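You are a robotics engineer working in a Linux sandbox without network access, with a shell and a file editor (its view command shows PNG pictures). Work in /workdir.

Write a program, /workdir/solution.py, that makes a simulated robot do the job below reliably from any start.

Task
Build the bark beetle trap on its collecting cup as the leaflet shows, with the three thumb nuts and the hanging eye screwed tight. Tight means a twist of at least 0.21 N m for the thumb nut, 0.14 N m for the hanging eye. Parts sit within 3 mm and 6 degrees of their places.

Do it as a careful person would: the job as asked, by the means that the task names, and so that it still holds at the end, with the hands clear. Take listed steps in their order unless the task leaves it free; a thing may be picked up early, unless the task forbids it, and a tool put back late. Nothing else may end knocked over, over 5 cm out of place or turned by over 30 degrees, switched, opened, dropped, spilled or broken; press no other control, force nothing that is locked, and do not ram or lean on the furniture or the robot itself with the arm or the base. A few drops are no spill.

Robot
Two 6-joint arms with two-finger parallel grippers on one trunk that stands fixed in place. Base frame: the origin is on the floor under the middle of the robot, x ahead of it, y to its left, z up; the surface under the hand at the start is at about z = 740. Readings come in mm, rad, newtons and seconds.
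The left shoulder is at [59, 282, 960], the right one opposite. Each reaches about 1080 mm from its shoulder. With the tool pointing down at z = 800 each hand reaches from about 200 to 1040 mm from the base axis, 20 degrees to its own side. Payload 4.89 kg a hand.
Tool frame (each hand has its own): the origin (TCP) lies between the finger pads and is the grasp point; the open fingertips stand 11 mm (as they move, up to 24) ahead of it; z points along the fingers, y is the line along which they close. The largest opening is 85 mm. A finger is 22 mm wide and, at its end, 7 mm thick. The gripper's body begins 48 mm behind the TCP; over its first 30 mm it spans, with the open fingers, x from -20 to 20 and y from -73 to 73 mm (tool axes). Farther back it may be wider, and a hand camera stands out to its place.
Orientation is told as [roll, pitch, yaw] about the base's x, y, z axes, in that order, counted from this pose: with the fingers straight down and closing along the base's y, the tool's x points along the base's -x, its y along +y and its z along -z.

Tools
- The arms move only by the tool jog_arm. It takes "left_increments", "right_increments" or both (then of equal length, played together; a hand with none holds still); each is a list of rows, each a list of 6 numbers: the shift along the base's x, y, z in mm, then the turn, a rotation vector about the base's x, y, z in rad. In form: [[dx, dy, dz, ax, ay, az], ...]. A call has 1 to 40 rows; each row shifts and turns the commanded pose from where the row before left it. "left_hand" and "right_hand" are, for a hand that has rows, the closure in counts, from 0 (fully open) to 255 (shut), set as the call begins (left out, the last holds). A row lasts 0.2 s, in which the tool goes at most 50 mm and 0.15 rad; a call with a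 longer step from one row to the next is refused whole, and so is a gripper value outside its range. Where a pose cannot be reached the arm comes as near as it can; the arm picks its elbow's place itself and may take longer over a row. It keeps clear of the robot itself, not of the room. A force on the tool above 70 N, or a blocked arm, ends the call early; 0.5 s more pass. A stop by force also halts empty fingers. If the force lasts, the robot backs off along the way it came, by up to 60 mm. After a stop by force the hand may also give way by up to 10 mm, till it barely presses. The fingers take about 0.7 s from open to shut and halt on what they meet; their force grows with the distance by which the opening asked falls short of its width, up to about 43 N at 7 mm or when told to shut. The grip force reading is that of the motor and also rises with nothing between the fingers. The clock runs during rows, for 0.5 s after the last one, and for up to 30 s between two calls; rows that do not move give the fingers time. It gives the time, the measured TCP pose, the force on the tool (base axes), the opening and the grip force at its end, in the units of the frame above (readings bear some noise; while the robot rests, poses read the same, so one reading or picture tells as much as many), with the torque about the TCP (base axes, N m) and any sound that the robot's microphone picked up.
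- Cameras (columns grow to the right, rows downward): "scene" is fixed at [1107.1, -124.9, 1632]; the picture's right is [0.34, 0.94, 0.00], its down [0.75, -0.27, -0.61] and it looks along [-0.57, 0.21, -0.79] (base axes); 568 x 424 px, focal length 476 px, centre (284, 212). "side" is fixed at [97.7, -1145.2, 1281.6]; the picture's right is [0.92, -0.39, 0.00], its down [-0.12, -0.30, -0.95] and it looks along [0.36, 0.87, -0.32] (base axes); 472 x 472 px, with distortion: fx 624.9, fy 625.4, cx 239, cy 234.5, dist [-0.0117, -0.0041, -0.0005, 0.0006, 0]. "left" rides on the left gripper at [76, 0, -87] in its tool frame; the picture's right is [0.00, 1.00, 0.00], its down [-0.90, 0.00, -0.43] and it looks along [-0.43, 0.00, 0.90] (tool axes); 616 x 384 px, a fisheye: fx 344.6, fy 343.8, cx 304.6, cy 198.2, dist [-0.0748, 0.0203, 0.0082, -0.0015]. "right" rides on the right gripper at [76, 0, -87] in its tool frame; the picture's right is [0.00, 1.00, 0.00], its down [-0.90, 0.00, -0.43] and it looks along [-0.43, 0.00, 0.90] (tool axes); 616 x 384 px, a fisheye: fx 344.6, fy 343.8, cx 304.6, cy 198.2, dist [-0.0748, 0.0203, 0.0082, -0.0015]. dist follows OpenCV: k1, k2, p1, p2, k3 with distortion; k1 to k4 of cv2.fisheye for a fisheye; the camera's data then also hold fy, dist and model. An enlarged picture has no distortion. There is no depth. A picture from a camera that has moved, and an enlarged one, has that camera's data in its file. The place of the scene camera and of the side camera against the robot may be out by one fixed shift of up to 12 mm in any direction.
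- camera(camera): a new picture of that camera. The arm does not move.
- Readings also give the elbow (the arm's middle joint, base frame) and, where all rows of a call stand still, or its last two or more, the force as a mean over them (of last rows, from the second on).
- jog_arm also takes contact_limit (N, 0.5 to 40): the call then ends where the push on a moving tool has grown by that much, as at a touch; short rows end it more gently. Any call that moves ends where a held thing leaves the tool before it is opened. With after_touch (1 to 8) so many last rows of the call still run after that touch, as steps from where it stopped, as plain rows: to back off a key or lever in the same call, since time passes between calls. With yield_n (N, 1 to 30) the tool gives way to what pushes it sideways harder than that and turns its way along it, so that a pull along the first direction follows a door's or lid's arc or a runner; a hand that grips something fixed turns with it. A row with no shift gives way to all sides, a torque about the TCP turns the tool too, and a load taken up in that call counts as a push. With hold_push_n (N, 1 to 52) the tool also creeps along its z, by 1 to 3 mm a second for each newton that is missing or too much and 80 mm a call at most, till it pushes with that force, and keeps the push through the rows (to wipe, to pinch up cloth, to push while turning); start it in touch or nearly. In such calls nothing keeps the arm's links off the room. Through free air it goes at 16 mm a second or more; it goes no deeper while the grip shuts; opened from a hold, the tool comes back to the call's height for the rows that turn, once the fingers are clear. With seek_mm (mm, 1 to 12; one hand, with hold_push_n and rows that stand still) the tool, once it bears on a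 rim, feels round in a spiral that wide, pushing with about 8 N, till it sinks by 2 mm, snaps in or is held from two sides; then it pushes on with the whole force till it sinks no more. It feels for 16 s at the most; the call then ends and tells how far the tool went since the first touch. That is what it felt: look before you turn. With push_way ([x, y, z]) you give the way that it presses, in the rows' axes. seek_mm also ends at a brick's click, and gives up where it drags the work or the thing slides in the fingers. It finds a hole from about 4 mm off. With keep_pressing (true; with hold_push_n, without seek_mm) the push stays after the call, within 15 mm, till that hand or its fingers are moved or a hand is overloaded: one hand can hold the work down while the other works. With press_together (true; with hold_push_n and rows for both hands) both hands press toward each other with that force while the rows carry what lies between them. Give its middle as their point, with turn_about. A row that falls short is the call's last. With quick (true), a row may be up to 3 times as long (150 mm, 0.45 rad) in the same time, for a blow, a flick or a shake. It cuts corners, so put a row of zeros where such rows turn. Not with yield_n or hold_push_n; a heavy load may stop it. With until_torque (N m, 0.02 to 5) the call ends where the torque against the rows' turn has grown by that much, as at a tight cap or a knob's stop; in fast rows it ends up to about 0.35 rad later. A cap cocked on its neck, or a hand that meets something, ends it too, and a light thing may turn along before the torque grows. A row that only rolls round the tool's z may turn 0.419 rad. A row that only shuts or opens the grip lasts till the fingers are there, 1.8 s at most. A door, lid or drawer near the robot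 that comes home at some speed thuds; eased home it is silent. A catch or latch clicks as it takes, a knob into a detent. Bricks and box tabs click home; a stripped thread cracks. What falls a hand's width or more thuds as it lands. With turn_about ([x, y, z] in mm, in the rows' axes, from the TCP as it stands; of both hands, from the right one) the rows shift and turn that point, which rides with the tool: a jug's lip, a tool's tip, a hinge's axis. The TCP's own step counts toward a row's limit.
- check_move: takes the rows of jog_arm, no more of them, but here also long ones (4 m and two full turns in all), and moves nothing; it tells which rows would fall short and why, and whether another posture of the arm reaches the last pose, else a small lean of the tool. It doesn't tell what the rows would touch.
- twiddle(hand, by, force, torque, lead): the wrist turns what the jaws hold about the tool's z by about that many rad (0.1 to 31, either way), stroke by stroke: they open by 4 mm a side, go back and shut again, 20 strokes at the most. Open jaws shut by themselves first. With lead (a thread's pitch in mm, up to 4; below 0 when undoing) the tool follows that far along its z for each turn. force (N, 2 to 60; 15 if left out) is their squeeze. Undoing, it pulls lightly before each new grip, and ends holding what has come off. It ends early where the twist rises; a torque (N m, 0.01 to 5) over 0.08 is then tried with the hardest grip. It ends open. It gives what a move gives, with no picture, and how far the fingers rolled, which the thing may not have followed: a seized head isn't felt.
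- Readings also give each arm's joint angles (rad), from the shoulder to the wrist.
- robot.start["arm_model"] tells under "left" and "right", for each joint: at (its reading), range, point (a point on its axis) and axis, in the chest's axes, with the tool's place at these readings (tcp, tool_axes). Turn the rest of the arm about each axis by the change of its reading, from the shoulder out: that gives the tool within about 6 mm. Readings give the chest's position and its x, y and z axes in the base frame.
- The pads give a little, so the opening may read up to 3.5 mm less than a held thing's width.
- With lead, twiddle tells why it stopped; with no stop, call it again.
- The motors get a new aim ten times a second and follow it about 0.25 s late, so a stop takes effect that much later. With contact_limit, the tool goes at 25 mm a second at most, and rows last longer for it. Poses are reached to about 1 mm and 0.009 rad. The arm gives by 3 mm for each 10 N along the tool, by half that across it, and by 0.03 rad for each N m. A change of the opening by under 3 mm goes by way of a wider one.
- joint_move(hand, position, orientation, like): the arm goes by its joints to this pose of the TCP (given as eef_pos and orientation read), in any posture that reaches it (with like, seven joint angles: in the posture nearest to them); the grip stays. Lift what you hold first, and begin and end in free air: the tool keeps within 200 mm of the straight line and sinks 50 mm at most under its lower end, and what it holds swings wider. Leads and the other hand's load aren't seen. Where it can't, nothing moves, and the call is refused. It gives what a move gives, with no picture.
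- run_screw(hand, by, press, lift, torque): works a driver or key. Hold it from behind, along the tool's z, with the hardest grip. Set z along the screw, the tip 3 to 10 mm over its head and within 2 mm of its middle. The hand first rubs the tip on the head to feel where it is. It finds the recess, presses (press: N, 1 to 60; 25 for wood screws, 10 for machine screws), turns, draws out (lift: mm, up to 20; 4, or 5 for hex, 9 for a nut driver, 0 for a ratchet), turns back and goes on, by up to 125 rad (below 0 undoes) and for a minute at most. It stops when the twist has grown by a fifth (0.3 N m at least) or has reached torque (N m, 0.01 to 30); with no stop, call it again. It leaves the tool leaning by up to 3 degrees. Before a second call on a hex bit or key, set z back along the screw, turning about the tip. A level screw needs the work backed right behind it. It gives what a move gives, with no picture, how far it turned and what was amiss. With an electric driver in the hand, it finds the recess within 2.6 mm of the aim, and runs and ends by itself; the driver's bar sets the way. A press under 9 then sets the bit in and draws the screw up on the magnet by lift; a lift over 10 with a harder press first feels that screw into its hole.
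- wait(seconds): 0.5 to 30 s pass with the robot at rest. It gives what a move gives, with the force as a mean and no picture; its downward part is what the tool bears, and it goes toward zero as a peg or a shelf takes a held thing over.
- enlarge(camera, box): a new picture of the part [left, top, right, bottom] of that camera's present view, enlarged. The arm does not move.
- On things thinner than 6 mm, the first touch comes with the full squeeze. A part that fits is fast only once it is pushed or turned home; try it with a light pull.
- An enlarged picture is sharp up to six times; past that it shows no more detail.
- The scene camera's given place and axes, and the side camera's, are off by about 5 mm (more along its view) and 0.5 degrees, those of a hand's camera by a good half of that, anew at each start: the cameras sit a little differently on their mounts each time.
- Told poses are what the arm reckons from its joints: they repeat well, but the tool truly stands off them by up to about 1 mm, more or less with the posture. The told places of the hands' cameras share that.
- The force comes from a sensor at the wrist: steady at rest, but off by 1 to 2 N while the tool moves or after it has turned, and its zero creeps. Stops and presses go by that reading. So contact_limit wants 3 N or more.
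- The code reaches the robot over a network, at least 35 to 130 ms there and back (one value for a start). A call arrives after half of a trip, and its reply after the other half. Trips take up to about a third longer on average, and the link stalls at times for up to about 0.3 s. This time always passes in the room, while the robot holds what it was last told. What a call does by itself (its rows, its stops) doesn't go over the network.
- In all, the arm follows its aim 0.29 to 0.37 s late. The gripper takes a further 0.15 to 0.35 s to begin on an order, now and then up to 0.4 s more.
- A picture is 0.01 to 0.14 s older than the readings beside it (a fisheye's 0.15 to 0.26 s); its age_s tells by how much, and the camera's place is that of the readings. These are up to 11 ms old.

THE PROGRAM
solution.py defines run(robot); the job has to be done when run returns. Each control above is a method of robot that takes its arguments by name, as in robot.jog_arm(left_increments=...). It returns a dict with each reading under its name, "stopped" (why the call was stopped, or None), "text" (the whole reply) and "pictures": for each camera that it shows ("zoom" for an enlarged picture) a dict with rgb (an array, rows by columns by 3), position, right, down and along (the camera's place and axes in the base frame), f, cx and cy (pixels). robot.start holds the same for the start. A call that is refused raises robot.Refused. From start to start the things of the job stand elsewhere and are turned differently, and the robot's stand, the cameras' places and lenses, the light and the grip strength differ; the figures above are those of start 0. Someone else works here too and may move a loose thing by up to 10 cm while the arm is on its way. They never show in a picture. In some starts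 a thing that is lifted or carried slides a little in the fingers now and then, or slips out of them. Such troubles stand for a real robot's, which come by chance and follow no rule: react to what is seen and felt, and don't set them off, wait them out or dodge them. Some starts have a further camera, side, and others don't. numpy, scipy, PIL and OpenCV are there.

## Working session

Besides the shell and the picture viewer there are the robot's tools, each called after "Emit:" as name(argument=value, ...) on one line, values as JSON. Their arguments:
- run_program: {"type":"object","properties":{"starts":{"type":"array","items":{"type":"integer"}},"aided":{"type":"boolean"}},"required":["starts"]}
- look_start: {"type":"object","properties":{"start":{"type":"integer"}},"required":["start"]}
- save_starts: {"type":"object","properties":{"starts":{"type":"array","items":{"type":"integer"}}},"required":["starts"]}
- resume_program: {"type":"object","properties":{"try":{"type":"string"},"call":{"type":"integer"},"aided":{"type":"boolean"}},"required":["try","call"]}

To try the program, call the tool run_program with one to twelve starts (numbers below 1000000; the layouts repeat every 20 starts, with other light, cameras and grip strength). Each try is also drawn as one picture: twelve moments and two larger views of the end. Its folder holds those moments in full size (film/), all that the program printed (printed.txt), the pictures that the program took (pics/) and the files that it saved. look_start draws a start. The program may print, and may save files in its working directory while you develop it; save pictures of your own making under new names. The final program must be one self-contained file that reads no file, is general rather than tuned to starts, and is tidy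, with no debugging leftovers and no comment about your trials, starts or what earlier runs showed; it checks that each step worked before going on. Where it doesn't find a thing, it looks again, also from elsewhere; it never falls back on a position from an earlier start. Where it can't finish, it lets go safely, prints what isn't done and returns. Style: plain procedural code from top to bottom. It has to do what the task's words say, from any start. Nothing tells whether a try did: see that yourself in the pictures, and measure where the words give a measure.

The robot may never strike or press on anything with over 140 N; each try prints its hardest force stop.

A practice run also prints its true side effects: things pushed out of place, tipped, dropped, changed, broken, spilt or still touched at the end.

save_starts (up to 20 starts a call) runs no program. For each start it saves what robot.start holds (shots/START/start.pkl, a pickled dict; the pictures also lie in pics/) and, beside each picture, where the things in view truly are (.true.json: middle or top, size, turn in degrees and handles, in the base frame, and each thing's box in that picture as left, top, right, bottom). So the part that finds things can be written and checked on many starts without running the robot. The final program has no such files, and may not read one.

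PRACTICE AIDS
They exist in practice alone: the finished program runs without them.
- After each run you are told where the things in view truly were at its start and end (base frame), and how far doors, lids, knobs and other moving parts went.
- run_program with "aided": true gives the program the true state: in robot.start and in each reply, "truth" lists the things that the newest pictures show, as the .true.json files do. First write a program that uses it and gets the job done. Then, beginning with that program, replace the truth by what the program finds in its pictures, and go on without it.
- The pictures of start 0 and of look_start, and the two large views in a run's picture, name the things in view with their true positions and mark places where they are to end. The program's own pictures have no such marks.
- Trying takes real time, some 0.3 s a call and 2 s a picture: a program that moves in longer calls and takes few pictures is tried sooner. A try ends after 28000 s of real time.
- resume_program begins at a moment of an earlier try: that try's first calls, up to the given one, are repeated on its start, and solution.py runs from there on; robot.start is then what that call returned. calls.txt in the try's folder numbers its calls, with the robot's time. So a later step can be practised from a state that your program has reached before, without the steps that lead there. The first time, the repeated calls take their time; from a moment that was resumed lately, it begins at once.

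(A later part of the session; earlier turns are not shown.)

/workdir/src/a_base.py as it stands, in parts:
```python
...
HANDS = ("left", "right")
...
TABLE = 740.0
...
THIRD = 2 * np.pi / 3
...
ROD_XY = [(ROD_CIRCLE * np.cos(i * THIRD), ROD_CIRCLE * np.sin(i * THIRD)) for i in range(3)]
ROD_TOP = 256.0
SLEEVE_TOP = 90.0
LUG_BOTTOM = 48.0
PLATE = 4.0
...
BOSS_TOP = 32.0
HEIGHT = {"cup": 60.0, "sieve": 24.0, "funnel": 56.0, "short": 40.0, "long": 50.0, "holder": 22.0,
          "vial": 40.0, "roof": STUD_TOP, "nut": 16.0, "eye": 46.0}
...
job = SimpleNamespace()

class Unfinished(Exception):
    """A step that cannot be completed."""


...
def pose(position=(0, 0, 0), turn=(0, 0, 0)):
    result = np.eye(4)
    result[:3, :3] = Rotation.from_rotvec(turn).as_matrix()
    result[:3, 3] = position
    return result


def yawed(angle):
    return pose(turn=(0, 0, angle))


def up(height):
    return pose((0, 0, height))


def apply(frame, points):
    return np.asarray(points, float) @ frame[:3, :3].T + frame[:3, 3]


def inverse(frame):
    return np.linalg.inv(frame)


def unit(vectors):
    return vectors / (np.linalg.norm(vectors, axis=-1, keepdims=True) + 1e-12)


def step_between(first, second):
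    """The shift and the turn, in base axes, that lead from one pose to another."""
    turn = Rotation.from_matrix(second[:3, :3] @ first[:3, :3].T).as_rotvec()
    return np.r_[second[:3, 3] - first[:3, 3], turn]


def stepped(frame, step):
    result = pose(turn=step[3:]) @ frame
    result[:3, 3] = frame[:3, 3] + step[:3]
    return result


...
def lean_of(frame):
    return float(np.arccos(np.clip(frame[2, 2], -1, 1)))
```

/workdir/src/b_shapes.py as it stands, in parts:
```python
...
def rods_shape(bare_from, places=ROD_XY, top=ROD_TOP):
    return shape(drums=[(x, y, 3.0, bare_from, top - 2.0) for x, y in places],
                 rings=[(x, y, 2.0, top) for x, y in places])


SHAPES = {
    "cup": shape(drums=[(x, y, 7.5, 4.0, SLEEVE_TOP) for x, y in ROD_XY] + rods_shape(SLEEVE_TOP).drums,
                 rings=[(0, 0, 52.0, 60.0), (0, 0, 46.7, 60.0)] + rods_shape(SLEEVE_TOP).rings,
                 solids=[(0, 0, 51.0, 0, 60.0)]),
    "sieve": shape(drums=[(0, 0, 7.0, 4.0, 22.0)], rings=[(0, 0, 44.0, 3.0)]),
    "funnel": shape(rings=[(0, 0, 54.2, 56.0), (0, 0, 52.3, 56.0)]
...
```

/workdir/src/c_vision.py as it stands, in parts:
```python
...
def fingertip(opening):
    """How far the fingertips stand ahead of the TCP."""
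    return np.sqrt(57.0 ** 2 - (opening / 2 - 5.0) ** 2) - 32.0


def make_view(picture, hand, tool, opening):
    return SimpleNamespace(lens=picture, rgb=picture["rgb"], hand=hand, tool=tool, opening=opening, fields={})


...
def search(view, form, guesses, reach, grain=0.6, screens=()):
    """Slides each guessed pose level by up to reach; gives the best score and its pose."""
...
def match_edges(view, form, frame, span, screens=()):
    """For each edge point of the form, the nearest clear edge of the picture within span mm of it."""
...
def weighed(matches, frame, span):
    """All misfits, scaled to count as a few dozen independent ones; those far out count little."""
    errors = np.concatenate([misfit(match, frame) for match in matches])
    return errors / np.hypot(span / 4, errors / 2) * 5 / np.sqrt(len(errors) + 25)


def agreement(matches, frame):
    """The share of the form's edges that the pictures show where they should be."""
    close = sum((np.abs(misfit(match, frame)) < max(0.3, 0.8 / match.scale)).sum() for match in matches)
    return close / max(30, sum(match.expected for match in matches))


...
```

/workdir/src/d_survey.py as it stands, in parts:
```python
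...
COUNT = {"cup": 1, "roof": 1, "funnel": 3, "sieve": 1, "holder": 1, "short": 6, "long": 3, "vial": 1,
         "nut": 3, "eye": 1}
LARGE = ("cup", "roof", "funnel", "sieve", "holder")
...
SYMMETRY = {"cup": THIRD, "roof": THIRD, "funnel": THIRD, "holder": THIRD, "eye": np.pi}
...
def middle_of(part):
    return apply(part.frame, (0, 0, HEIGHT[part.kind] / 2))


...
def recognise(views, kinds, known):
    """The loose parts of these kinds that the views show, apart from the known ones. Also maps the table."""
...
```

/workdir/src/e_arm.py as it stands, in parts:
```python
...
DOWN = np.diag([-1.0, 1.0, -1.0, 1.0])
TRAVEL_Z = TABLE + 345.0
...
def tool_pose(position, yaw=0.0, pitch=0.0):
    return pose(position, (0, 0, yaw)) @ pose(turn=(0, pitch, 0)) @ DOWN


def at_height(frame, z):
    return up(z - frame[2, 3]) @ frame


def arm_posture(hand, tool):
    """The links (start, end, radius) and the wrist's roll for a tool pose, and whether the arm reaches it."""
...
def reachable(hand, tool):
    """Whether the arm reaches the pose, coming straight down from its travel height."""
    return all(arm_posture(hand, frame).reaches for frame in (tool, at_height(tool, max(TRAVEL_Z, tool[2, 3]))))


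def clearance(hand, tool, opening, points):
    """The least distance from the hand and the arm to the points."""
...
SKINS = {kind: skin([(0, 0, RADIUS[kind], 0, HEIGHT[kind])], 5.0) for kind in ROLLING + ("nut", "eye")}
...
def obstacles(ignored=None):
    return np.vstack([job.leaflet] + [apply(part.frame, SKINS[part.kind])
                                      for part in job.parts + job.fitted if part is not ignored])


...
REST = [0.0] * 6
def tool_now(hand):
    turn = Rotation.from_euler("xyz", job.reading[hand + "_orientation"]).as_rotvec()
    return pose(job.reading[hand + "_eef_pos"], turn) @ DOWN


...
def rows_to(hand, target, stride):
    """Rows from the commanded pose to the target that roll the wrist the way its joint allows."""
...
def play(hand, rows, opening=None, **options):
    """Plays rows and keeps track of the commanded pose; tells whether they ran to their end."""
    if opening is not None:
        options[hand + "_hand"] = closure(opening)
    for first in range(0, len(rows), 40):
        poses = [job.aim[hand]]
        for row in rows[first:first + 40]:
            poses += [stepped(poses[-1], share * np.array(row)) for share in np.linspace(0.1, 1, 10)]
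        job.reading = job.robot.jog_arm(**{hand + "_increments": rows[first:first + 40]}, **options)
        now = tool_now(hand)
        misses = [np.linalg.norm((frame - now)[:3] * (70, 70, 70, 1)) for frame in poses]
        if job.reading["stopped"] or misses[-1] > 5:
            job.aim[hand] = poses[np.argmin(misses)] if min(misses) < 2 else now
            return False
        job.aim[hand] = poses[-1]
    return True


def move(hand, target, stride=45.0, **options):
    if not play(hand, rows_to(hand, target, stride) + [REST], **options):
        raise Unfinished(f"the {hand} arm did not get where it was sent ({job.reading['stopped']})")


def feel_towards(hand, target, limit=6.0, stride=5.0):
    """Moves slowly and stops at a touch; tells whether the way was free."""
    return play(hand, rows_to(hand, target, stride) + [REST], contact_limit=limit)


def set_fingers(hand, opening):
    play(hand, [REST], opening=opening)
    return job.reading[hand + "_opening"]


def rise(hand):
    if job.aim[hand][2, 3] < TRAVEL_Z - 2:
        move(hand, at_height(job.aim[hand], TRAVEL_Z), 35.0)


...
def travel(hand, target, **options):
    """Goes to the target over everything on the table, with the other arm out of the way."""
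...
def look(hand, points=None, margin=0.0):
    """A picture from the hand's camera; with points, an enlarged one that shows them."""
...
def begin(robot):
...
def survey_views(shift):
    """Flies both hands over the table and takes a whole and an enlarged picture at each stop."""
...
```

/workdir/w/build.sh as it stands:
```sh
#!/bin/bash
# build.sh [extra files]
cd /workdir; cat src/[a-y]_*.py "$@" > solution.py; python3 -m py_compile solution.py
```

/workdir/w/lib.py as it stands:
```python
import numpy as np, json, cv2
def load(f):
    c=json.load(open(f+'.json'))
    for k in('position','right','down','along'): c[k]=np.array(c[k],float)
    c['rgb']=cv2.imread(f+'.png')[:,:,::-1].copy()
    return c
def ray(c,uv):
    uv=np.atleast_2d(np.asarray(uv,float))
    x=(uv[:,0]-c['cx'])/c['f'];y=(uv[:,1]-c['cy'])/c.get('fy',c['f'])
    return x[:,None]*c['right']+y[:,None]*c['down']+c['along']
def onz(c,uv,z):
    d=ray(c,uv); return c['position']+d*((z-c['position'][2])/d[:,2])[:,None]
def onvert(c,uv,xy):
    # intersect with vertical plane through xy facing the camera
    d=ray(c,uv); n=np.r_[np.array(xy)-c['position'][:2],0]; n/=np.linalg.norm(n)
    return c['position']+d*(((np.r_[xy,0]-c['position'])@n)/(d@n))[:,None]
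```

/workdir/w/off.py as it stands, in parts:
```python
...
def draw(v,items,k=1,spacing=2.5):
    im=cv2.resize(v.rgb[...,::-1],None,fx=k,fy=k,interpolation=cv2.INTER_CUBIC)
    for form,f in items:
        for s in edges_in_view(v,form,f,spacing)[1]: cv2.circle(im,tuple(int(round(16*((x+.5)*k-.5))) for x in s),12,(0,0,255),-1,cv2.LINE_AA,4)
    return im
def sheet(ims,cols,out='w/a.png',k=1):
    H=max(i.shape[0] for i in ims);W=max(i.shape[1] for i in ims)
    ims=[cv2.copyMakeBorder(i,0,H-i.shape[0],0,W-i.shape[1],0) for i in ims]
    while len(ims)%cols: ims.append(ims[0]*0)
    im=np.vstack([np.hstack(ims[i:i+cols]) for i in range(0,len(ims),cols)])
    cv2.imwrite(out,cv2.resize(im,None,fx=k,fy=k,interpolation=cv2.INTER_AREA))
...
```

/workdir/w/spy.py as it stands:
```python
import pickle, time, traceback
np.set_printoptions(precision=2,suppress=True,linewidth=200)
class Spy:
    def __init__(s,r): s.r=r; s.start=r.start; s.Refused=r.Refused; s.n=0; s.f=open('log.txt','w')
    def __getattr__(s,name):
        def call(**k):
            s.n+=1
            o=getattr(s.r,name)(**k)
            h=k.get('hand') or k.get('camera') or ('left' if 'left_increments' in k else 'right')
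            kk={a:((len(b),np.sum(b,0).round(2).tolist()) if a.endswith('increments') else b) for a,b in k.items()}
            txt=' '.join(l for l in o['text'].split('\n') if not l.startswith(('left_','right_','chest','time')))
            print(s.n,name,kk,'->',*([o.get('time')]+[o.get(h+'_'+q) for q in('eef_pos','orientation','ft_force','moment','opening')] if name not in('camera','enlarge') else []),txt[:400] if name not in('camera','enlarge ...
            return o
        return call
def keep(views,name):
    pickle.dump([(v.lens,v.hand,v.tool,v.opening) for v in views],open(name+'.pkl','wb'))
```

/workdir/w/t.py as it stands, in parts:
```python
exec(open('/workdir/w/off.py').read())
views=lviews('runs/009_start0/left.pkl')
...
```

```bash
cd /workdir && python3 - <<'E'
s=open('src/e_arm.py').read()
a=s.index('def move('); b=s.index('def feel_towards')
s=s[:a]+'''def move(hand, target, stride=45.0, **options):
    for _ in range(3):
        if play(hand, rows_to(hand, target, stride) + [REST], **options):
            return
        if job.reading["stopped"]:
            break
    raise Setback(f"the {hand} arm did not get where it was sent ({job.reading['stopped']})")


'''+s[b:]
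open('src/e_arm.py','w').write(s)
s=open('src/a_base.py').read()
s=s.replace('''class Unfinished(Exception):
    """A step that cannot be completed."""
''','''class Setback(Exception):
    """Something did not go as it should; the step may be tried again."""
''')
open('src/a_base.py','w').write(s)
E
cat > src/f_plan.py <<'E'
# ---------------------------------------------------------------- choosing grips

# The width between the pads, and the height of the fingertips over the part's underside.
GRIP = {"sieve": (14.0, 8.0), "funnel": (3.0, 44.5), "short": (16.0, 24.0), "long": (16.0, 32.0),
        "holder": (29.3, 8.0), "vial": (20.0, 24.0), "roof": (25.6, 18.0), "nut": (27.0, 6.0),
        "eye": (9.0, 18.0), "cup": (6.0, 38.0)}
RIM = {"funnel": 52.8, "cup": 48.7}
FINGER_ROOM = 12.0


def grips(kind, tilt):
    """The distinct poses of the tool in the part's frame, leaning by tilt about the line between the pads."""
    width, height = GRIP[kind]
    if kind in RIM:
        spots = [yawed(angle) @ pose((RIM[kind], 0, 0), (0, 0, side * np.pi / 2))
                 for angle in np.radians(range(36, 85, 4)) for side in (-1, 1)]
    else:
        spots = [yawed(angle) for angle in np.arange(0, THIRD if kind in ("holder", "roof") else 0.1, THIRD / 8)]
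    return [spot @ pose((0, 0, height + 5 * abs(tilt)), (0, tilt, 0)) @ DOWN @ up(-fingertip(width)) for spot in spots]


def spins(frame, step):
    return [frame @ yawed(angle) for angle in np.arange(0, 2 * np.pi - 0.01, step)]


def pose_cost(hand, tool, opening, points):
    if not reachable(hand, tool):
        return np.inf
    gap = clearance(hand, tool, opening, points)
    return np.inf if gap < 1.5 else 6 / min(gap, 15) + 0.05 * arm_posture(hand, tool).roll ** 2


def best_pickup(hand, part, grip, points):
    """The cheapest pose of the tool that gives this grip on a loose part, with its cost."""
    options = []
    for frame in spins(part.frame, SYMMETRY.get(part.kind, np.pi / 18)):
        options.append((pose_cost(hand, frame @ grip, GRIP[part.kind][0] + FINGER_ROOM, points), frame @ grip))
    return min(options, key=lambda option: option[0])


def best_delivery(hand, kind, target, grip, points):
    """The cheapest of the part's equal poses at the target, with its cost and the height that it is let go at."""
    best = (np.inf, target, 0.0)
    for frame in spins(target, THIRD if SYMMETRY.get(kind) == THIRD else np.pi / 12):
        for height in range(0, {"short": 80, "sieve": 20}.get(kind, 1), 4):
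            cost = pose_cost(hand, up(height) @ frame @ grip, GRIP[kind][0] + FINGER_ROOM, points) + 0.02 * height
            if cost < best[0]:
                best = (cost, frame, height)
            if cost < np.inf and kind == "short":
                break
    return best


def plan_transfer(part, target, tilts=(0.0, 0.2, -0.2, 0.4, -0.4), hands=HANDS):
    """The best hand and grip to take the part from where it is to the target."""
    points = obstacles(part)
    here, there = (points[np.linalg.norm(points[:, :2] - frame[:2, 3], axis=1) < 150 + points[:, 2] - TABLE]
                   for frame in (part.frame, target))
    best = SimpleNamespace(cost=np.inf)
    for tilt in tilts:
        for hand in hands:
            for grip in grips(part.kind, tilt):
                cost = 3 * abs(tilt)
                if cost + 0.8 < best.cost:
                    cost += best_pickup(hand, part, grip, here)[0]
                    if cost + 0.4 < best.cost:
                        cost += best_delivery(hand, part.kind, target, grip, there)[0]
                        if cost < best.cost:
                            best = SimpleNamespace(cost=cost, part=part, hand=hand, grip=grip)
    return best


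E
cat > src/g_handle.py <<'E'
# ---------------------------------------------------------------- measuring the cameras, the cup and a held part

def set_cup(frame):
    job.cup.frame = frame
    for part in job.fitted:
        part.frame = frame @ part.seat


def turned_about_middle(part, angles):
    middle = pose(middle_of(part))
    return [middle @ yawed(angle) @ inverse(middle) @ part.frame for angle in angles]


def locate(hand, part, reach):
    """Measures a resting part from where the hand is; gives the view and the part's pose."""
    view = look(hand, apply(part.frame, SKINS[part.kind]), reach)
    spread = 0.0 if part.kind not in SYMMETRY and not part.lying else 0.06 if part.kind in LARGE else 0.4
    guesses = turned_about_middle(part, np.unique(np.linspace(-spread, spread, 9)))
    score, frame = search(view, SHAPES[part.kind], guesses, reach)
    frame, agreeing = fit([view], SHAPES[part.kind], frame, (3, 3, 2, 0.02, 0.02, spread + 1e-4))
    if score < 0.3 or agreeing < 0.35:
        raise Setback(f"the {part.kind} is not where it was")
    return view, frame


def calibrate(hand):
    """Finds how the camera sits on the hand, from pictures of the cup taken at three rolls of the wrist."""
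    above = tool_pose((*job.cup.frame[:2, 3], TRAVEL_Z))
    inward = pose((*10 * unit(job.base[hand][:2] - above[:2, 3]), 0))
    while not reachable(hand, above):
        above = inward @ above
    matches = []
    for roll in (-THIRD, 0, THIRD):
        travel(hand, above @ yawed(roll - arm_posture(hand, above).roll), opening=85)
        view, frame = locate(hand, job.cup, 10)
        matches.append(match_edges(view, SHAPES["cup"], frame, 0.5))
    told = job.mount[hand]

    def errors(values, span):
        job.mount[hand] = stepped(told, values[:6] * (4, 4, 4, 0.01, 0.01, 1e-4))
        job.cup.frame = stepped(at_height(frame, TABLE), values[6:] * (9, 9, 0.1, 0.02, 0.02, 0.1))
        return np.r_[2 * weighed(matches, job.cup.frame, span), values]

    values = np.zeros(12)
    for span in (8.0, 2.0, 0.5):
        values = least_squares(errors, values, args=(span,), method="lm").x
    errors(values, span)
    if min(agreement([match], job.cup.frame) for match in matches) < 0.35:
        job.mount[hand] = told
        raise Setback("the pictures of the cup do not agree")


def measure_hold(hand, part):
    """Measures how the part sits in the fingers."""
    tool = tool_now(hand)
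    view = look(hand, apply(tool @ part.hold, SKINS[part.kind]), 10)
    pads = tool @ up(fingertip(view.opening) - 6)
    best = (None, 0.0)
    for slide in (0, 4, 8):
        if best[1] < 0.7:
            found = fit([view], SHAPES[part.kind], up(-slide) @ tool @ part.hold, (1, 0.5, 2, 0.03, 0.05, 0.02), pivot=pads)
            best = max(best, found, key=lambda pair: pair[1])
    if best[1] > 0.3:
        part.hold = inverse(tool) @ best[0]


def measure_rods(hand, held, places):
    """Measures the cup by the upper ends of the given rods, as far as the held part lets them be seen."""
    form = rods_shape(max(ROD_TOP - 60, job.stack_top), places)
    screens = [(SHAPES[held.kind], tool_now(hand) @ held.hold)]
    view = look(hand, apply(job.cup.frame, [(x, y, z) for x, y in places for z in (ROD_TOP, form.drums[0][3])]), 12)
    score, frame = search(view, form, [job.cup.frame], 6, 0.3, screens)
    frame, agreeing = fit([view], form, frame, (3, 3, 0.2, 0.001, 0.001, 0.02 if len(places) > 1 else 1e-4), screens)
    if agreeing < 0.3:
        raise Setback("the rods are not where they were")
    set_cup(frame)


# ---------------------------------------------------------------- picking and placing

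def aim_for(hand, tool):
    """The commanded pose that should bring the readings to this pose."""
    return stepped(tool, step_between(tool_now(hand), job.aim[hand]) * (1, 1, 1, 0, 0, 0))


def pick(plan):
    hand, part = plan.hand, plan.part
    width = GRIP[part.kind][0]
    tool = best_pickup(hand, part, plan.grip, obstacles(part))[1]
    travel(hand, at_height(tool, TABLE + 110), opening=85)
    part.frame = locate(hand, part, 14)[1]
    cost, tool = best_pickup(hand, part, plan.grip, obstacles(part))
    target = aim_for(hand, tool)
    move(hand, at_height(target, TABLE + 110), opening=width + FINGER_ROOM)
    move(hand, up(HEIGHT[part.kind] - GRIP[part.kind][1] + 8) @ target)
    if not feel_towards(hand, target, 5.0, 4.0):
        raise Setback(f"the fingers met something beside the {part.kind}")
    part.hold = inverse(tool_now(hand)) @ part.frame
    part.hold[1, 3] = inverse(plan.grip)[1, 3]
    if not width - 4.5 < set_fingers(hand, 0) < width + 2:
        raise Setback(f"the fingers did not shut on the {part.kind}")
    job.parts.remove(part)
    rise(hand)


def put(hand, part, seat):
    kind = part.kind
    cost, frame, height = best_delivery(hand, kind, job.cup.frame @ seat, inverse(part.hold), obstacles())
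    if cost == np.inf:
        raise Setback(f"the {kind} cannot be brought to its place with this grip")
    part.seat = inverse(job.cup.frame) @ frame
    mouth = {"sieve": 60.0, "vial": seat[2, 3] + 20, "funnel": ROD_TOP - LUG_BOTTOM}.get(kind, ROD_TOP)

    def tool_for(z):
        return job.cup.frame @ at_height(part.seat, z) @ inverse(part.hold)

    over = tool_for(ROD_TOP + 12)
    back = {"roof": 85, "funnel": 50, "nut": 16, "short": 10, "long": 10}.get(kind, 0)
    travel(hand, pose((*-back * unit(over[:2, 0]), 0)) @ over)
    measure_hold(hand, part)
    measure_rods(hand, part, [seat[:2, 3]] if seat[:2, 3].any() else ROD_XY)
    move(hand, aim_for(hand, tool_for(ROD_TOP + 8)))
    move(hand, aim_for(hand, tool_for(mouth + 4)), 25)
    print('  off', step_between(tool_for(mouth + 4), tool_now(hand)) * (1, 1, 1, 1e3, 1e3, 1e3))
    if kind == "nut":
        return
    if not feel_towards(hand, aim_for(hand, tool_for(mouth - 8)), 4.0, 2.0):
        raise Setback("missed")
    free = feel_towards(hand, aim_for(hand, tool_for(seat[2, 3] + height + 1.5)), 5.0)
    print('  down', free, step_between(tool_for(seat[2, 3]), tool_now(hand)) * (1, 1, 1, 1e3, 1e3, 1e3), job.reading[hand + '_ft_force'])
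    set_fingers(hand, GRIP[kind][0] + FINGER_ROOM)
    part.frame = job.cup.frame @ part.seat
    job.fitted.append(part)
    rise(hand)
    view = look(hand, apply(part.frame, SKINS[kind]), 10)
    frame, agreeing = fit([view], SHAPES[kind], part.frame, (1, 1, 2, 0.02, 0.02, 0.01))


def leaflet_steps():
    """The parts in the leaflet's order, each with its seat in the cup's frame."""
    steps, level = [("sieve", up(9.0))], SLEEVE_TOP
    for kind in ("funnel", "short", "funnel", "short", "funnel", "holder", "long", "roof", "nut"):
        if kind in LARGE:
            steps.append((kind, up(level - LUG_BOTTOM * (kind == "funnel"))))
        else:
            steps += [(kind, pose((x, y, level))) for x, y in ROD_XY]
        if kind == "holder":
            steps.append(("vial", up(level + 3.0)))
        if kind == "nut":
            steps.append(("eye", up(level - PLATE + BOSS_TOP)))
        level += PLATE if kind in LARGE else HEIGHT[kind]
    return steps


E
cat >> w/spy.py <<'E'
_fit=fit; NF=[0]
def fit(views,form,frame,freedom,screens=(),pivot=None):
    r=_fit(views,form,frame,freedom,screens,pivot); NF[0]+=1
    who=traceback.extract_stack()[-2].name; v=views[0]
    name=f'fit{job.robot.n:03d}_{NF[0]:03d}_{who}'
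    P=pose(frame[:3,3]) if pivot is None else pivot
    print(' ',name,f'{r[1]:.2f}',step_between(np.eye(4),inverse(P)@r[0]@inverse(frame)@P)*(1,1,1,1e3,1e3,1e3))
    pickle.dump(((v.lens,v.hand,v.tool,v.opening),form,frame,freedom,screens,pivot,dict(job.mount),r),open(name+'.pkl','wb'))
    return r
def checkpoint(i):
    print('checkpoint',i,'call',job.robot.n,'t',job.reading['time'],'cpu',round(time.process_time()))
    d={k:v for k,v in vars(job).items() if k not in('robot','candidates','lens','reading')}
    d['lens']={h:dict(job.lens[h],rgb=job.lens[h]['rgb'][...,:0]) for h in HANDS}; d['step']=i; d['calls']=job.robot.n
    d['reading']={k:v for k,v in job.reading.items() if k!='pictures'}
    pickle.dump(d,open(f'ck{i}.pkl','wb'))
def restore(robot,text):
    import zlib,base64
    vars(job).update(pickle.loads(zlib.decompress(base64.b64decode(text)))); job.robot=Spy(robot); job.robot.n=job.calls
CK=None
E
cat > w/ck.sh <<'E'
#!/bin/bash
# ck.sh runfolder step : build with that checkpoint embedded
cd /workdir
python3 -c "
import zlib,base64,pickle
b=open('runs/$1/ck$2.pkl','rb').read(); print('call',pickle.loads(b)['calls'])
open('w/ck.py','w').write('CK=%r\n'%base64.b64encode(zlib.compress(b)))"
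bash w/build.sh w/spy.py w/ck.py ${3:-w/x.py}
E
cat > w/x.py <<'E'
def run(robot):
    if CK: restore(robot,CK)
    else:
        begin(Spy(robot))
        views=survey_views((0,0))
        job.parts=recognise(views,list(COUNT),[])
        for p in job.parts: print(p.kind,middle_of(p).round(),round(p.score,2),end='; ')
        job.cup=[p for p in job.parts if p.kind=='cup'][0]
        job.step=-1; job.stack_top=90
        checkpoint(-1)
    if job.step<0:
        for h in HANDS:
            m=job.mount[h]; calibrate(h); print('mount',step_between(m,job.mount[h])*(1,1,1,1e3,1e3,1e3),'cup',step_between(np.eye(4),job.cup.frame)*(1,1,1,1e3,1e3,1e3))
    for i,(kind,seat) in enumerate(leaflet_steps()):
        if i<job.step: continue
        checkpoint(i)
        plans=[plan_transfer(p,job.cup.frame@seat) for p in job.parts if p.kind==kind]
        plan=min(plans,key=lambda p:p.cost)
        print(kind,[round(p.cost,2) for p in plans],plan.hand,middle_of(plan.part),'tilt',lean_of(plan.grip@DOWN).__round__(2))
        pick(plan); print('  opening',job.reading[plan.hand+'_opening'])
        job.stack_top=seat[2,3]+2
        put(plan.hand,plan.part,seat)
        if kind=='nut':
            job.held=plan; checkpoint(100); break
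E
cat > w/fv.py <<'E'
exec(open('/workdir/w/off.py').read())
# fv.py cols scale files
ims=[]
for f in sys.argv[3:]:
    a,form,frame,freedom,screens,pivot,job.mount,r=pickle.load(open(f,'rb'))
    im=draw(make_view(*a),[(form,r[0])],spacing=2.5); cv2.putText(im,f.split('/')[-1][3:-4]+f' {r[1]:.2f}',(3,22),0,.8,(0,255,255),2); ims.append(im)
sheet(ims,int(sys.argv[1]),k=float(sys.argv[2]))
E
bash w/build.sh w/spy.py w/x.py
```

```text
(no output)
```

Emit:
run_program(starts=[0])

```text
start 0: the program crashed; ended at 187 s after 88 calls; force stops 0; side effects: trap funnel1 is still touched; picture: runs/012_start0/film.png
truly, at the start (base frame, mm): collecting cup middle [593.0, 102.0, 868.0], turned -85.0 degrees; trap funnel middle [469.0, 496.0, 772.0], turned -59.0 degrees; trap funnel middle [434.0, 286.0, 772.0], turned -1.0 degrees; trap funnel middle [642.0, 316.0, 772.0], turned -59.0 degrees; short spacer middle [373.0, -271.0, 760.0], turned -12.0 degrees; short spacer middle [533.0, -344.0, 760.0], turned -145.0 degrees; short spacer middle [700.0, -222.0, 760.0], turned 40.0 degrees; short spacer middle [718.0, 90.0, 760.0], turned -171.0 degrees; short spacer middle [385.0, -212.0, 760.0], turned -143.0 degrees; short spacer middle [697.0, -42.0, 760.0], turned 12.0 degrees; long spacer middle [650.0, -125.0, 769.0], turned 139.0 degrees; long spacer middle [471.0, 138.0, 765.0], turned -16.0 degrees; long spacer middle [651.0, -43.0, 769.0], turned 111.0 degrees; drain sieve middle [457.0, -243.0, 756.0], turned -90.0 degrees; lure holder middle [480.0, -93.0, 755.0], turned -90.0 degrees; lure vial middle [442.0, -347.0, 760.0], turned -11.0 degrees
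truly, at the end (base frame, mm): collecting cup middle [593.0, 102.0, 868.0], turned -85.0 degrees; trap funnel middle [469.0, 496.0, 772.0], turned -59.0 degrees; trap funnel middle [568.0, 107.0, 973.0], turned 40.0 degrees; trap funnel middle [642.0, 316.0, 772.0], turned -59.0 degrees; short spacer middle [373.0, -271.0, 760.0], turned -12.0 degrees; short spacer middle [533.0, -344.0, 760.0], turned -145.0 degrees; short spacer middle [700.0, -222.0, 760.0], turned 40.0 degrees; short spacer middle [718.0, 90.0, 760.0], turned -171.0 degrees; short spacer middle [385.0, -212.0, 760.0], turned -143.0 degrees; short spacer middle [697.0, -42.0, 760.0], turned 12.0 degrees; long spacer middle [650.0, -125.0, 769.0], turned 139.0 degrees; long spacer middle [471.0, 138.0, 765.0], turned -16.0 degrees; long spacer middle [651.0, -43.0, 769.0], turned 111.0 degrees; drain sieve middle [578.0, 102.0, 759.0], turned -42.0 degrees; lure holder middle [480.0, -93.0, 755.0], turned -90.0 degrees; lure vial middle [442.0, -347.0, 760.0], turned -11.0 degrees
ng [ 648. -122.  769.] 0.87; long [650. -40. 769.] 0.86; nut [606. -77. 752.] 0.86; nut [ 586. -178.  752.] 0.86; short [ 533. -341.  760.] 0.85; short [ 372. -268.  760.] 0.81; short [ 384. -209.  760.] 0.81; nut [360. -63. 748.] 0.68; eye [393. -25. 767.] 0.44; checkpoint -1 call 38 t 30.8 cpu 49
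  fit041_001_locate 0.69 [-0.12  0.62 -2.34  2.4   5.18 11.58]
  fit043_002_locate 0.75 [-0.02  0.19 -2.42  5.16  0.44 11.09]
  fit045_003_locate 0.72 [-0.22 -0.43 -2.36 -0.36  0.13 -2.33]
mount [-0.04  1.99 -2.47  3.19  0.56 -0.  ] cup [575.94 101.9  740.     2.51   1.83  86.86]
  fit048_004_locate 0.68 [-0.23 -0.47  0.83 -3.76 -0.37 -2.61]
  fit050_005_locate 0.76 [ 0.41 -0.24  0.63 -0.29 -3.49 -1.37]
  fit052_006_locate 0.72 [ 0.63 -0.16  0.7  -3.07 -3.19 -1.9 ]
mount [-1.79 -1.84  0.63  0.23  1.48  0.  ] cup [577.24 101.53 740.     1.62  -0.87  85.94]
checkpoint 0 call 52 t 105.3 cpu 58
sieve [np.float64(1.36)] left [ 455.71 -240.03  756.  ] tilt 0.0
  fit056_007_locate 0.79 [ 1.1  -0.68 -1.1   7.5   5.07  0.  ]
  opening 14.0
  fit064_008_measure_hold 0.61 [ -0.66  -0.32   1.08 -12.52 -29.86  -0.47]
  fit064_009_measure_hold 0.66 [  0.09  -0.37  -2.84 -13.16 -42.3   -0.54]
  fit064_010_measure_hold 0.45 [-1.07 -0.04 -3.55 14.74 11.74 -0.01]
  fit065_011_measure_rods 0.57 [ 0.14 -0.56  0.15  0.03  0.27  0.19]
  off [ 0.26  0.31  0.5   0.42 -2.77  0.25]
  down True [ 0.13  0.12 13.4   0.42 -2.77  0.25] [-0.2, 0.4, -0.4]
  fit072_012_put 0.71 [-0.25  0.69  0.49 35.24  6.9   0.06]
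checkpoint 1 call 72 t 151.9 cpu 59
funnel [np.float64(1.79), np.float64(1.79), np.float64(1.82)] right [431.25 273.27 772.  ] tilt 0.2
  fit076_013_locate 0.65 [-0.1  -0.87  0.67  3.69 -3.42 21.45]
  opening 2.4
  fit084_014_measure_hold 0.16 [ 1.32 -0.58 -0.36  4.16  9.98  8.95]
  fit084_015_measure_hold 0.29 [  0.29   0.32  -2.76   4.67 -12.08 -15.07]
  fit084_016_measure_hold 0.24 [ -1.12   0.14  -0.98  -0.23 -11.18 -13.21]
  fit085_017_measure_rods 0.55 [ 0.29 -0.21 -0.02  0.05  0.33  2.78]
  off [ 0.74  0.   -0.15 -2.22  2.28  4.95]
Traceback (most recent call last):
  File "solution.py", line 1053, in run
    put(plan.hand,plan.part,seat)
    ~~~^^^^^^^^^^^^^^^^^^^^^^^^^^
  File "solution.py", line 970, in put
    raise Setback("missed")
<run_path>.Setback: missed
```

```bash
cd /workdir && python3 w/fv.py 4 0.7 runs/012_start0/fit0{56,64_009,65,72,76,84_014,84_015,85}*.pkl; tail -n 34 runs/012_start0/log.txt | sed 's/[a-z]* joints allow.*//; s/_increments//' | cut -c1-260
```

```text
55 jog_arm {'left': (10, [0.0, 0.0, -235.0, -0.0, 0.0, -0.0])} -> 121.3 [456.4, -238.9, 849.8] [-0.004, 0.002, -0.873] [-0.8, -3.7, 1.9] [0.54, -0.09, 0.07] 85.2 
56 enlarge {'camera': 'left', 'box': [207, 77, 395, 265]} -> 
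57 jog_arm {'left': (2, [0.08, -3.3, 0.0, 0.01, 0.01, 0.0]), 'left_hand': 177} -> 123.4 [456.5, -242.5, 850.3] [0.0, 0.012, -0.873] [-1.2, -3.2, 1.6] [0.45, -0.14, 0.06] 26.0 
58 jog_arm {'left': (3, [0.0, 0.0, -49.94, 0.0, 0.0, -0.0])} -> 124.8 [456.8, -242.5, 799.5] [0.0, 0.012, -0.873] [-0.5, -3.2, 1.7] [0.47, -0.05, 0.06] 26.0 
59 jog_arm {'left': (10, [0.0, 0.0, -24.0, -0.0, 0.0, -0.0]), 'contact_limit': 5.0} -> 127.6 [457.0, -242.9, 776.2] [0.0, 0.012, -0.873] [0.0, 0.0, 0.6] [-0.02, 0.0, 0.0] 26.0 
60 jog_arm {'left': (1, [0.0, 0.0, 0.0, 0.0, 0.0, 0.0]), 'left_hand': 255} -> 129.0 [456.9, -242.8, 776.1] [0.0, 0.012, -0.873] [0.1, -0.1, 0.3] [0.01, 0.02, 0.0] 14.0 
61 jog_arm {'left': (12, [0.0, 0.0, 308.94, 0.0, 0.0, 0.0])} -> 132.2 [456.8, -242.5, 1084.5] [0.0, 0.012, -0.873] [0.0, 0.2, -1.3] [-0.03, -0.01, -0.02] 14.0 
62 jog_arm {'left': (12, [122.07, 344.39, 0.0, -0.0, -0.01, 0.87])} -> 135.5 [579.2, 101.8, 1084.8] [0.002, -0.002, -0.002] [-0.4, 3.0, -2.5] [-0.44, -0.07, -0.07] 14.0 
63 jog_arm {'left': (3, [0.0, -0.0, -43.69, 0.0, -0.0, 0.0])} -> 136.9 [579.1, 101.8, 1041.0] [0.002, -0.002, -0.002] [0.0, 3.6, -1.5] [-0.52, -0.02, -0.05] 14.0 
64 enlarge {'camera': 'left', 'box': [174, 95, 426, 347]} -> 
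65 enlarge {'camera': 'left', 'box': [135, 54, 459, 377]} -> 
66 jog_arm {'left': (2, [-0.96, -0.05, -2.4, -0.01, 0.04, -0.0])} -> 138.8 [578.6, 102.2, 1038.7] [-0.012, 0.042, -0.002] [0.2, 3.5, -2.1] [-0.52, 0.02, -0.05] 14.0 
67 jog_arm {'left': (12, [-0.36, -0.11, -200.1, -0.0, 0.0, 0.0])} -> 141.9 [578.5, 102.4, 839.1] [-0.012, 0.042, -0.002] [0.4, 3.2, -1.8] [-0.45, 0.05, -0.04] 14.0 
68 jog_arm {'left': (10, [-0.25, -0.29, -12.5, -0.0, 0.0, -0.0]), 'contact_limit': 4.0} -> 144.7 [578.4, 102.3, 826.4] [-0.012, 0.042, -0.002] [-0.2, 0.2, -0.4] [-0.03, -0.03, 0.0] 14.0 
69 jog_arm {'left': (9, [-0.13, -0.14, -29.3, -0.0, -0.0, 0.0]), 'contact_limit': 5.0} -> 147.3 [578.4, 102.3, 797.0] [-0.012, 0.042, -0.002] [-0.2, 0.4, -0.4] [-0.05, -0.02, 0.0] 14.0 
70 jog_arm {'left': (1, [0.0, 0.0, 0.0, 0.0, 0.0, 0.0]), 'left_hand': 177} -> 148.7 [578.4, 102.3, 797.1] [-0.012, 0.042, -0.002] [0.2, 0.2, 0.1] [-0.02, 0.03, 0.0] 26.8 
71 jog_arm {'left': (12, [0.0, 0.0, 288.0, 0.0, 0.0, 0.0])} -> 151.9 [578.2, 102.3, 1085.2] [-0.012, 0.042, -0.002] [-0.2, 0.1, -0.6] [-0.01, -0.02, -0.02] 26.8 
72 enlarge {'camera': 'left', 'box': [255, 65, 357, 168]} -> 
73 jog_arm {'left': (15, [-106.16, 399.52, 15.0, 0.01, -0.04, 0.0])} -> 157.3 [472.6, 501.6, 1099.6] [-0.002, 0.004, -0.004] [-0.1, -0.5, -0.5] [0.07, -0.03, 0.0] 26.8 
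74 jog_arm {'right': (20, [-25.89, 721.82, -15.0, 0.03, -0.19, 0.34]), 'right_hand': 0} -> 162.1 [444.0, 224.6, 1084.9] [-0.004, -0.201, 0.339] [1.0, -0.1, 0.2] [-0.01, 0.16, 0.03] 85.2 
75 jog_arm {'right': (10, [0.0, 0.0, -235.0, 0.0, -0.0, -0.0])} -> 164.9 [443.7, 224.1, 849.6] [-0.004, -0.201, 0.339] [1.3, 0.2, 0.1] [-0.05, 0.2, 0.02] 85.2 
76 enlarge {'camera': 'right', 'box': [243, 0, 550, 307]} -> 
77 jog_arm {'right': (2, [1.29, -3.27, 0.0, 0.0, -0.0, -0.01]), 'right_hand': 210} -> 167.2 [445.2, 220.7, 849.7] [0.003, -0.205, 0.33] [0.4, 0.4, -0.4] [-0.08, 0.06, 0.01] 14.8 
78 jog_arm {'right': (2, [0.0, 0.0, -15.68, -0.0, -0.0, -0.0])} -> 168.4 [444.9, 220.8, 833.8] [0.003, -0.205, 0.33] [1.1, 0.0, -0.3] [-0.02, 0.15, 0.02] 14.8 
79 jog_arm {'right': (8, [0.0, 0.0, -19.5, 0.0, -0.0, -0.0]), 'contact_limit': 5.0} -> 170.8 [445.2, 221.0, 814.5] [0.003, -0.205, 0.33] [-0.3, -0.8, -0.2] [0.11, -0.06, 0.03] 14.8 
80 jog_arm {'right': (1, [0.0, 0.0, 0.0, 0.0, 0.0, 0.0]), 'right_hand': 255} -> 172.4 [445.2, 221.0, 814.5] [0.003, -0.205, 0.33] [-0.9, -0.7, 0.3] [0.07, -0.11, 0.01] 2.4 
81 jog_arm {'right': (11, [0.0, 0.0, 270.18, 0.0, 0.0, 0.0])} -> 175.3 [444.8, 220.7, 1084.6] [0.002, -0.205, 0.33] [-0.1, 0.1, -0.3] [-0.03, 0.0, -0.02] 2.4 
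82 jog_arm {'right': (13, [200.33, -110.73, 0.0, 0.0, 0.0, 0.63])} -> 178.8 [644.9, 109.4, 1084.9] [-0.004, -0.204, 0.96] [-0.3, 0.6, -0.3] [-0.17, -0.05, 0.01] 2.4 
83 jog_arm {'right': (2, [0.0, 0.0, -6.91, 0.0, 0.0, -0.0])} -> 179.9 [645.0, 109.7, 1077.9] [-0.003, -0.204, 0.958] [-0.3, 0.7, -0.2] [-0.17, -0.05, 0.02] 2.4 
84 enlarge {'camera': 'right', 'box': [249, 17, 582, 350]} -> 
85 enlarge {'camera': 'right', 'box': [273, 0, 537, 264]} -> 
86 jog_arm {'right': (3, [-27.05, -42.79, -3.85, 0.0, 0.0, 0.0])} -> 182.3 [617.6, 67.4, 1074.0] [0.002, -0.199, 0.967] [0.0, 1.5, -0.3] [-0.27, 0.02, 0.02] 2.4 
87 jog_arm {'right': (6, [0.36, -0.4, -51.95, 0.0, -0.0, 0.0])} -> 184.3 [618.7, 67.0, 1021.9] [0.002, -0.199, 0.967] [0.4, 1.0, -0.6] [-0.19, 0.04, 0.02] 2.4 
88 jog_arm {'right': (9, [-0.74, 0.02, -11.85, 0.0, -0.0, 0.0]), 'contact_limit': 4.0} -> 186.5 [618.0, 67.2, 1015.2] [0.001, -0.201, 0.965] [-0.7, -0.6, 1.2] [0.05, -0.11, -0.02] 2.4 
```

View /workdir/w/a.png

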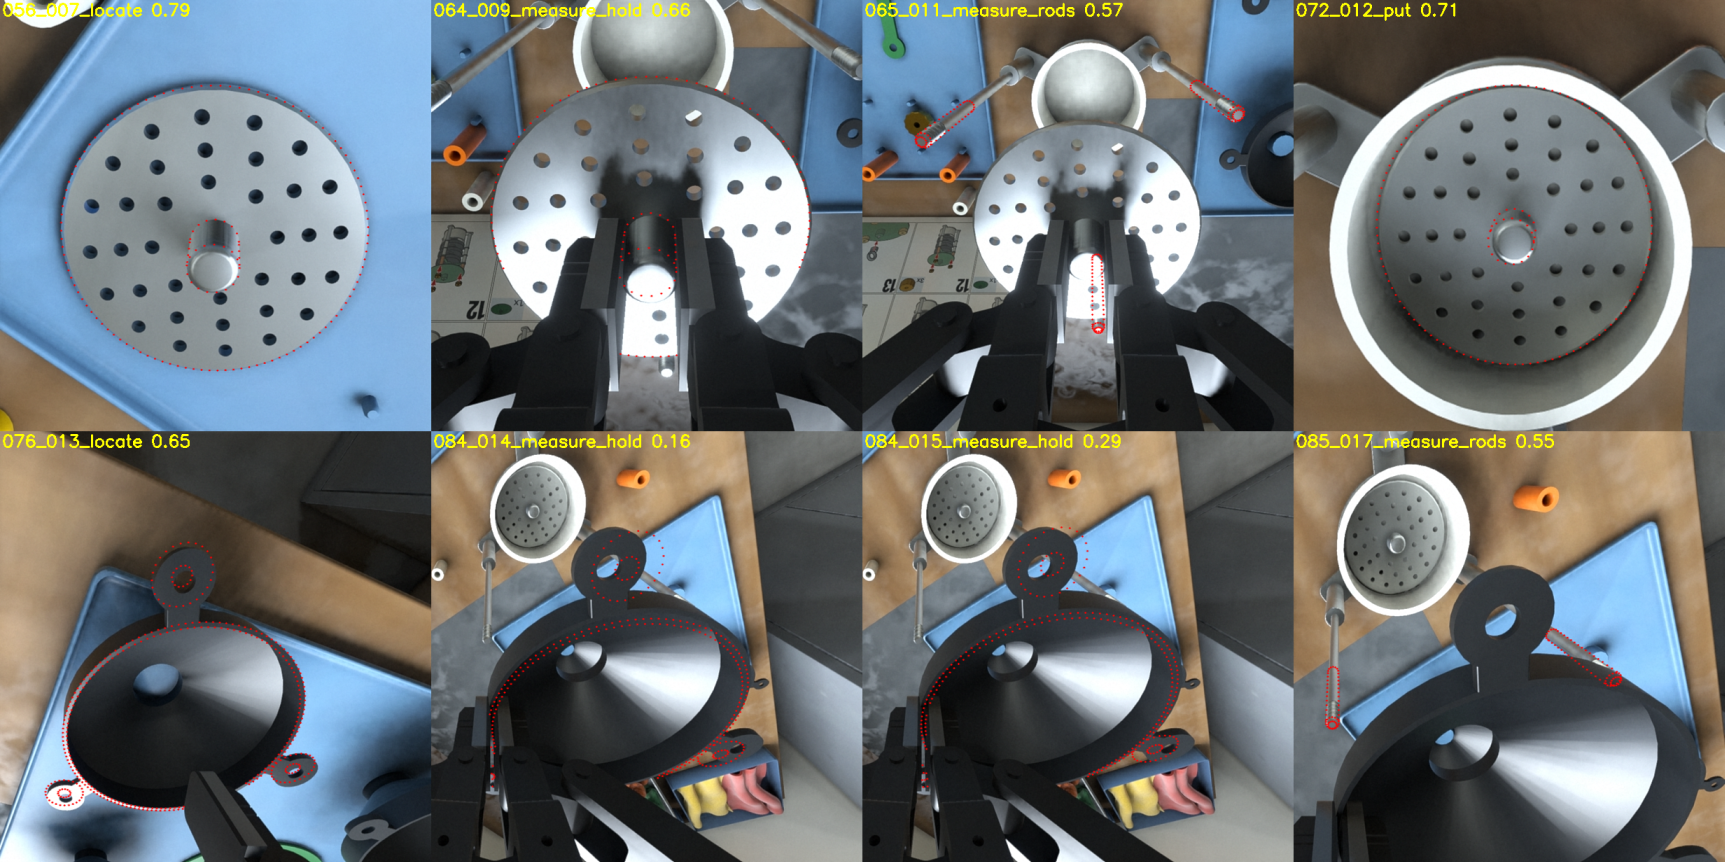

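```bash
cd /workdir && cat > w/y.py <<'E'
def run(robot):
    restore(robot,CK)
    eye=[p for p in job.parts if p.kind=='eye'][0]; eye.frame=pose((683,-338,740))
    for kind in ('funnel','roof','sieve','holder','short','long','vial','nut','eye'):
        hand='left' if kind in('funnel','roof') else 'right'
        p=min([p for p in job.parts if p.kind==kind],key=lambda p:-abs(p.frame[1,3]))
        views=[]
        for roll,tilt in((-2.1,0),(0,0),(2.1,0),(0,.45)):
            base=tool_pose((*p.frame[:2,3],TABLE+(135 if kind in('funnel','roof','holder') else 100)))
            t=base@yawed(roll)@up(70)@pose(turn=(0,-tilt,0))@up(-70)
            while pose_cost(hand,t,85,obstacles())>3: 
                t=up(15)@t
                if t[2,3]>1100: break
            else:
                if views: move(hand,t)
                else: travel(hand,t,opening=85)
                views.append(look(hand,apply(p.frame,SKINS[kind]),6))
        keep(views,kind); pickle.dump((p.frame,job.mount),open(kind+'_f.pkl','wb')); print(kind,len(views))
E
bash w/ck.sh 012_start0 0 w/y.py
```

```text
call 52
```

Emit:
resume_program(try="012_start0", call=52)

```text
start 0: the program ran to its end; ended at 333 s after 87 calls; force stops 0; side effects: none; picture: runs/013_start0/film.png
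truly, at the start (base frame, mm): collecting cup middle [593.0, 102.0, 868.0], turned -85.0 degrees; trap funnel middle [469.0, 496.0, 772.0], turned -59.0 degrees; trap funnel middle [434.0, 286.0, 772.0], turned -1.0 degrees; trap funnel middle [642.0, 316.0, 772.0], turned -59.0 degrees; short spacer middle [373.0, -271.0, 760.0], turned -12.0 degrees; short spacer middle [533.0, -344.0, 760.0], turned -145.0 degrees; short spacer middle [700.0, -222.0, 760.0], turned 40.0 degrees; short spacer middle [718.0, 90.0, 760.0], turned -171.0 degrees; short spacer middle [385.0, -212.0, 760.0], turned -143.0 degrees; short spacer middle [697.0, -42.0, 760.0], turned 12.0 degrees; long spacer middle [650.0, -125.0, 769.0], turned 139.0 degrees; long spacer middle [471.0, 138.0, 765.0], turned -16.0 degrees; long spacer middle [651.0, -43.0, 769.0], turned 111.0 degrees; drain sieve middle [457.0, -243.0, 756.0], turned -90.0 degrees; lure holder middle [480.0, -93.0, 755.0], turned -90.0 degrees; lure vial middle [442.0, -347.0, 760.0], turned -11.0 degrees
truly, at the end (base frame, mm): collecting cup middle [594.0, 104.0, 868.0], turned -88.0 degrees; trap funnel middle [469.0, 496.0, 772.0], turned -59.0 degrees; trap funnel middle [434.0, 286.0, 772.0], turned -1.0 degrees; trap funnel middle [642.0, 316.0, 772.0], turned -59.0 degrees; short spacer middle [373.0, -271.0, 760.0], turned -12.0 degrees; short spacer middle [533.0, -344.0, 760.0], turned -145.0 degrees; short spacer middle [700.0, -222.0, 760.0], turned 40.0 degrees; short spacer middle [718.0, 90.0, 760.0], turned -171.0 degrees; short spacer middle [385.0, -212.0, 760.0], turned -143.0 degrees; short spacer middle [697.0, -42.0, 760.0], turned 12.0 degrees; long spacer middle [650.0, -125.0, 769.0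], turned 139.0 degrees; long spacer middle [471.0, 138.0, 765.0], turned -16.0 degrees; long spacer middle [651.0, -43.0, 769.0], turned 111.0 degrees; drain sieve middle [457.0, -243.0, 756.0], turned -90.0 degrees; lure holder middle [480.0, -93.0, 755.0], turned -90.0 degrees; lure vial middle [442.0, -347.0, 760.0], turned -11.0 degrees
funnel 3
roof 4
sieve 4
holder 4
short 4
long 4
vial 3
nut 4
eye 4
```

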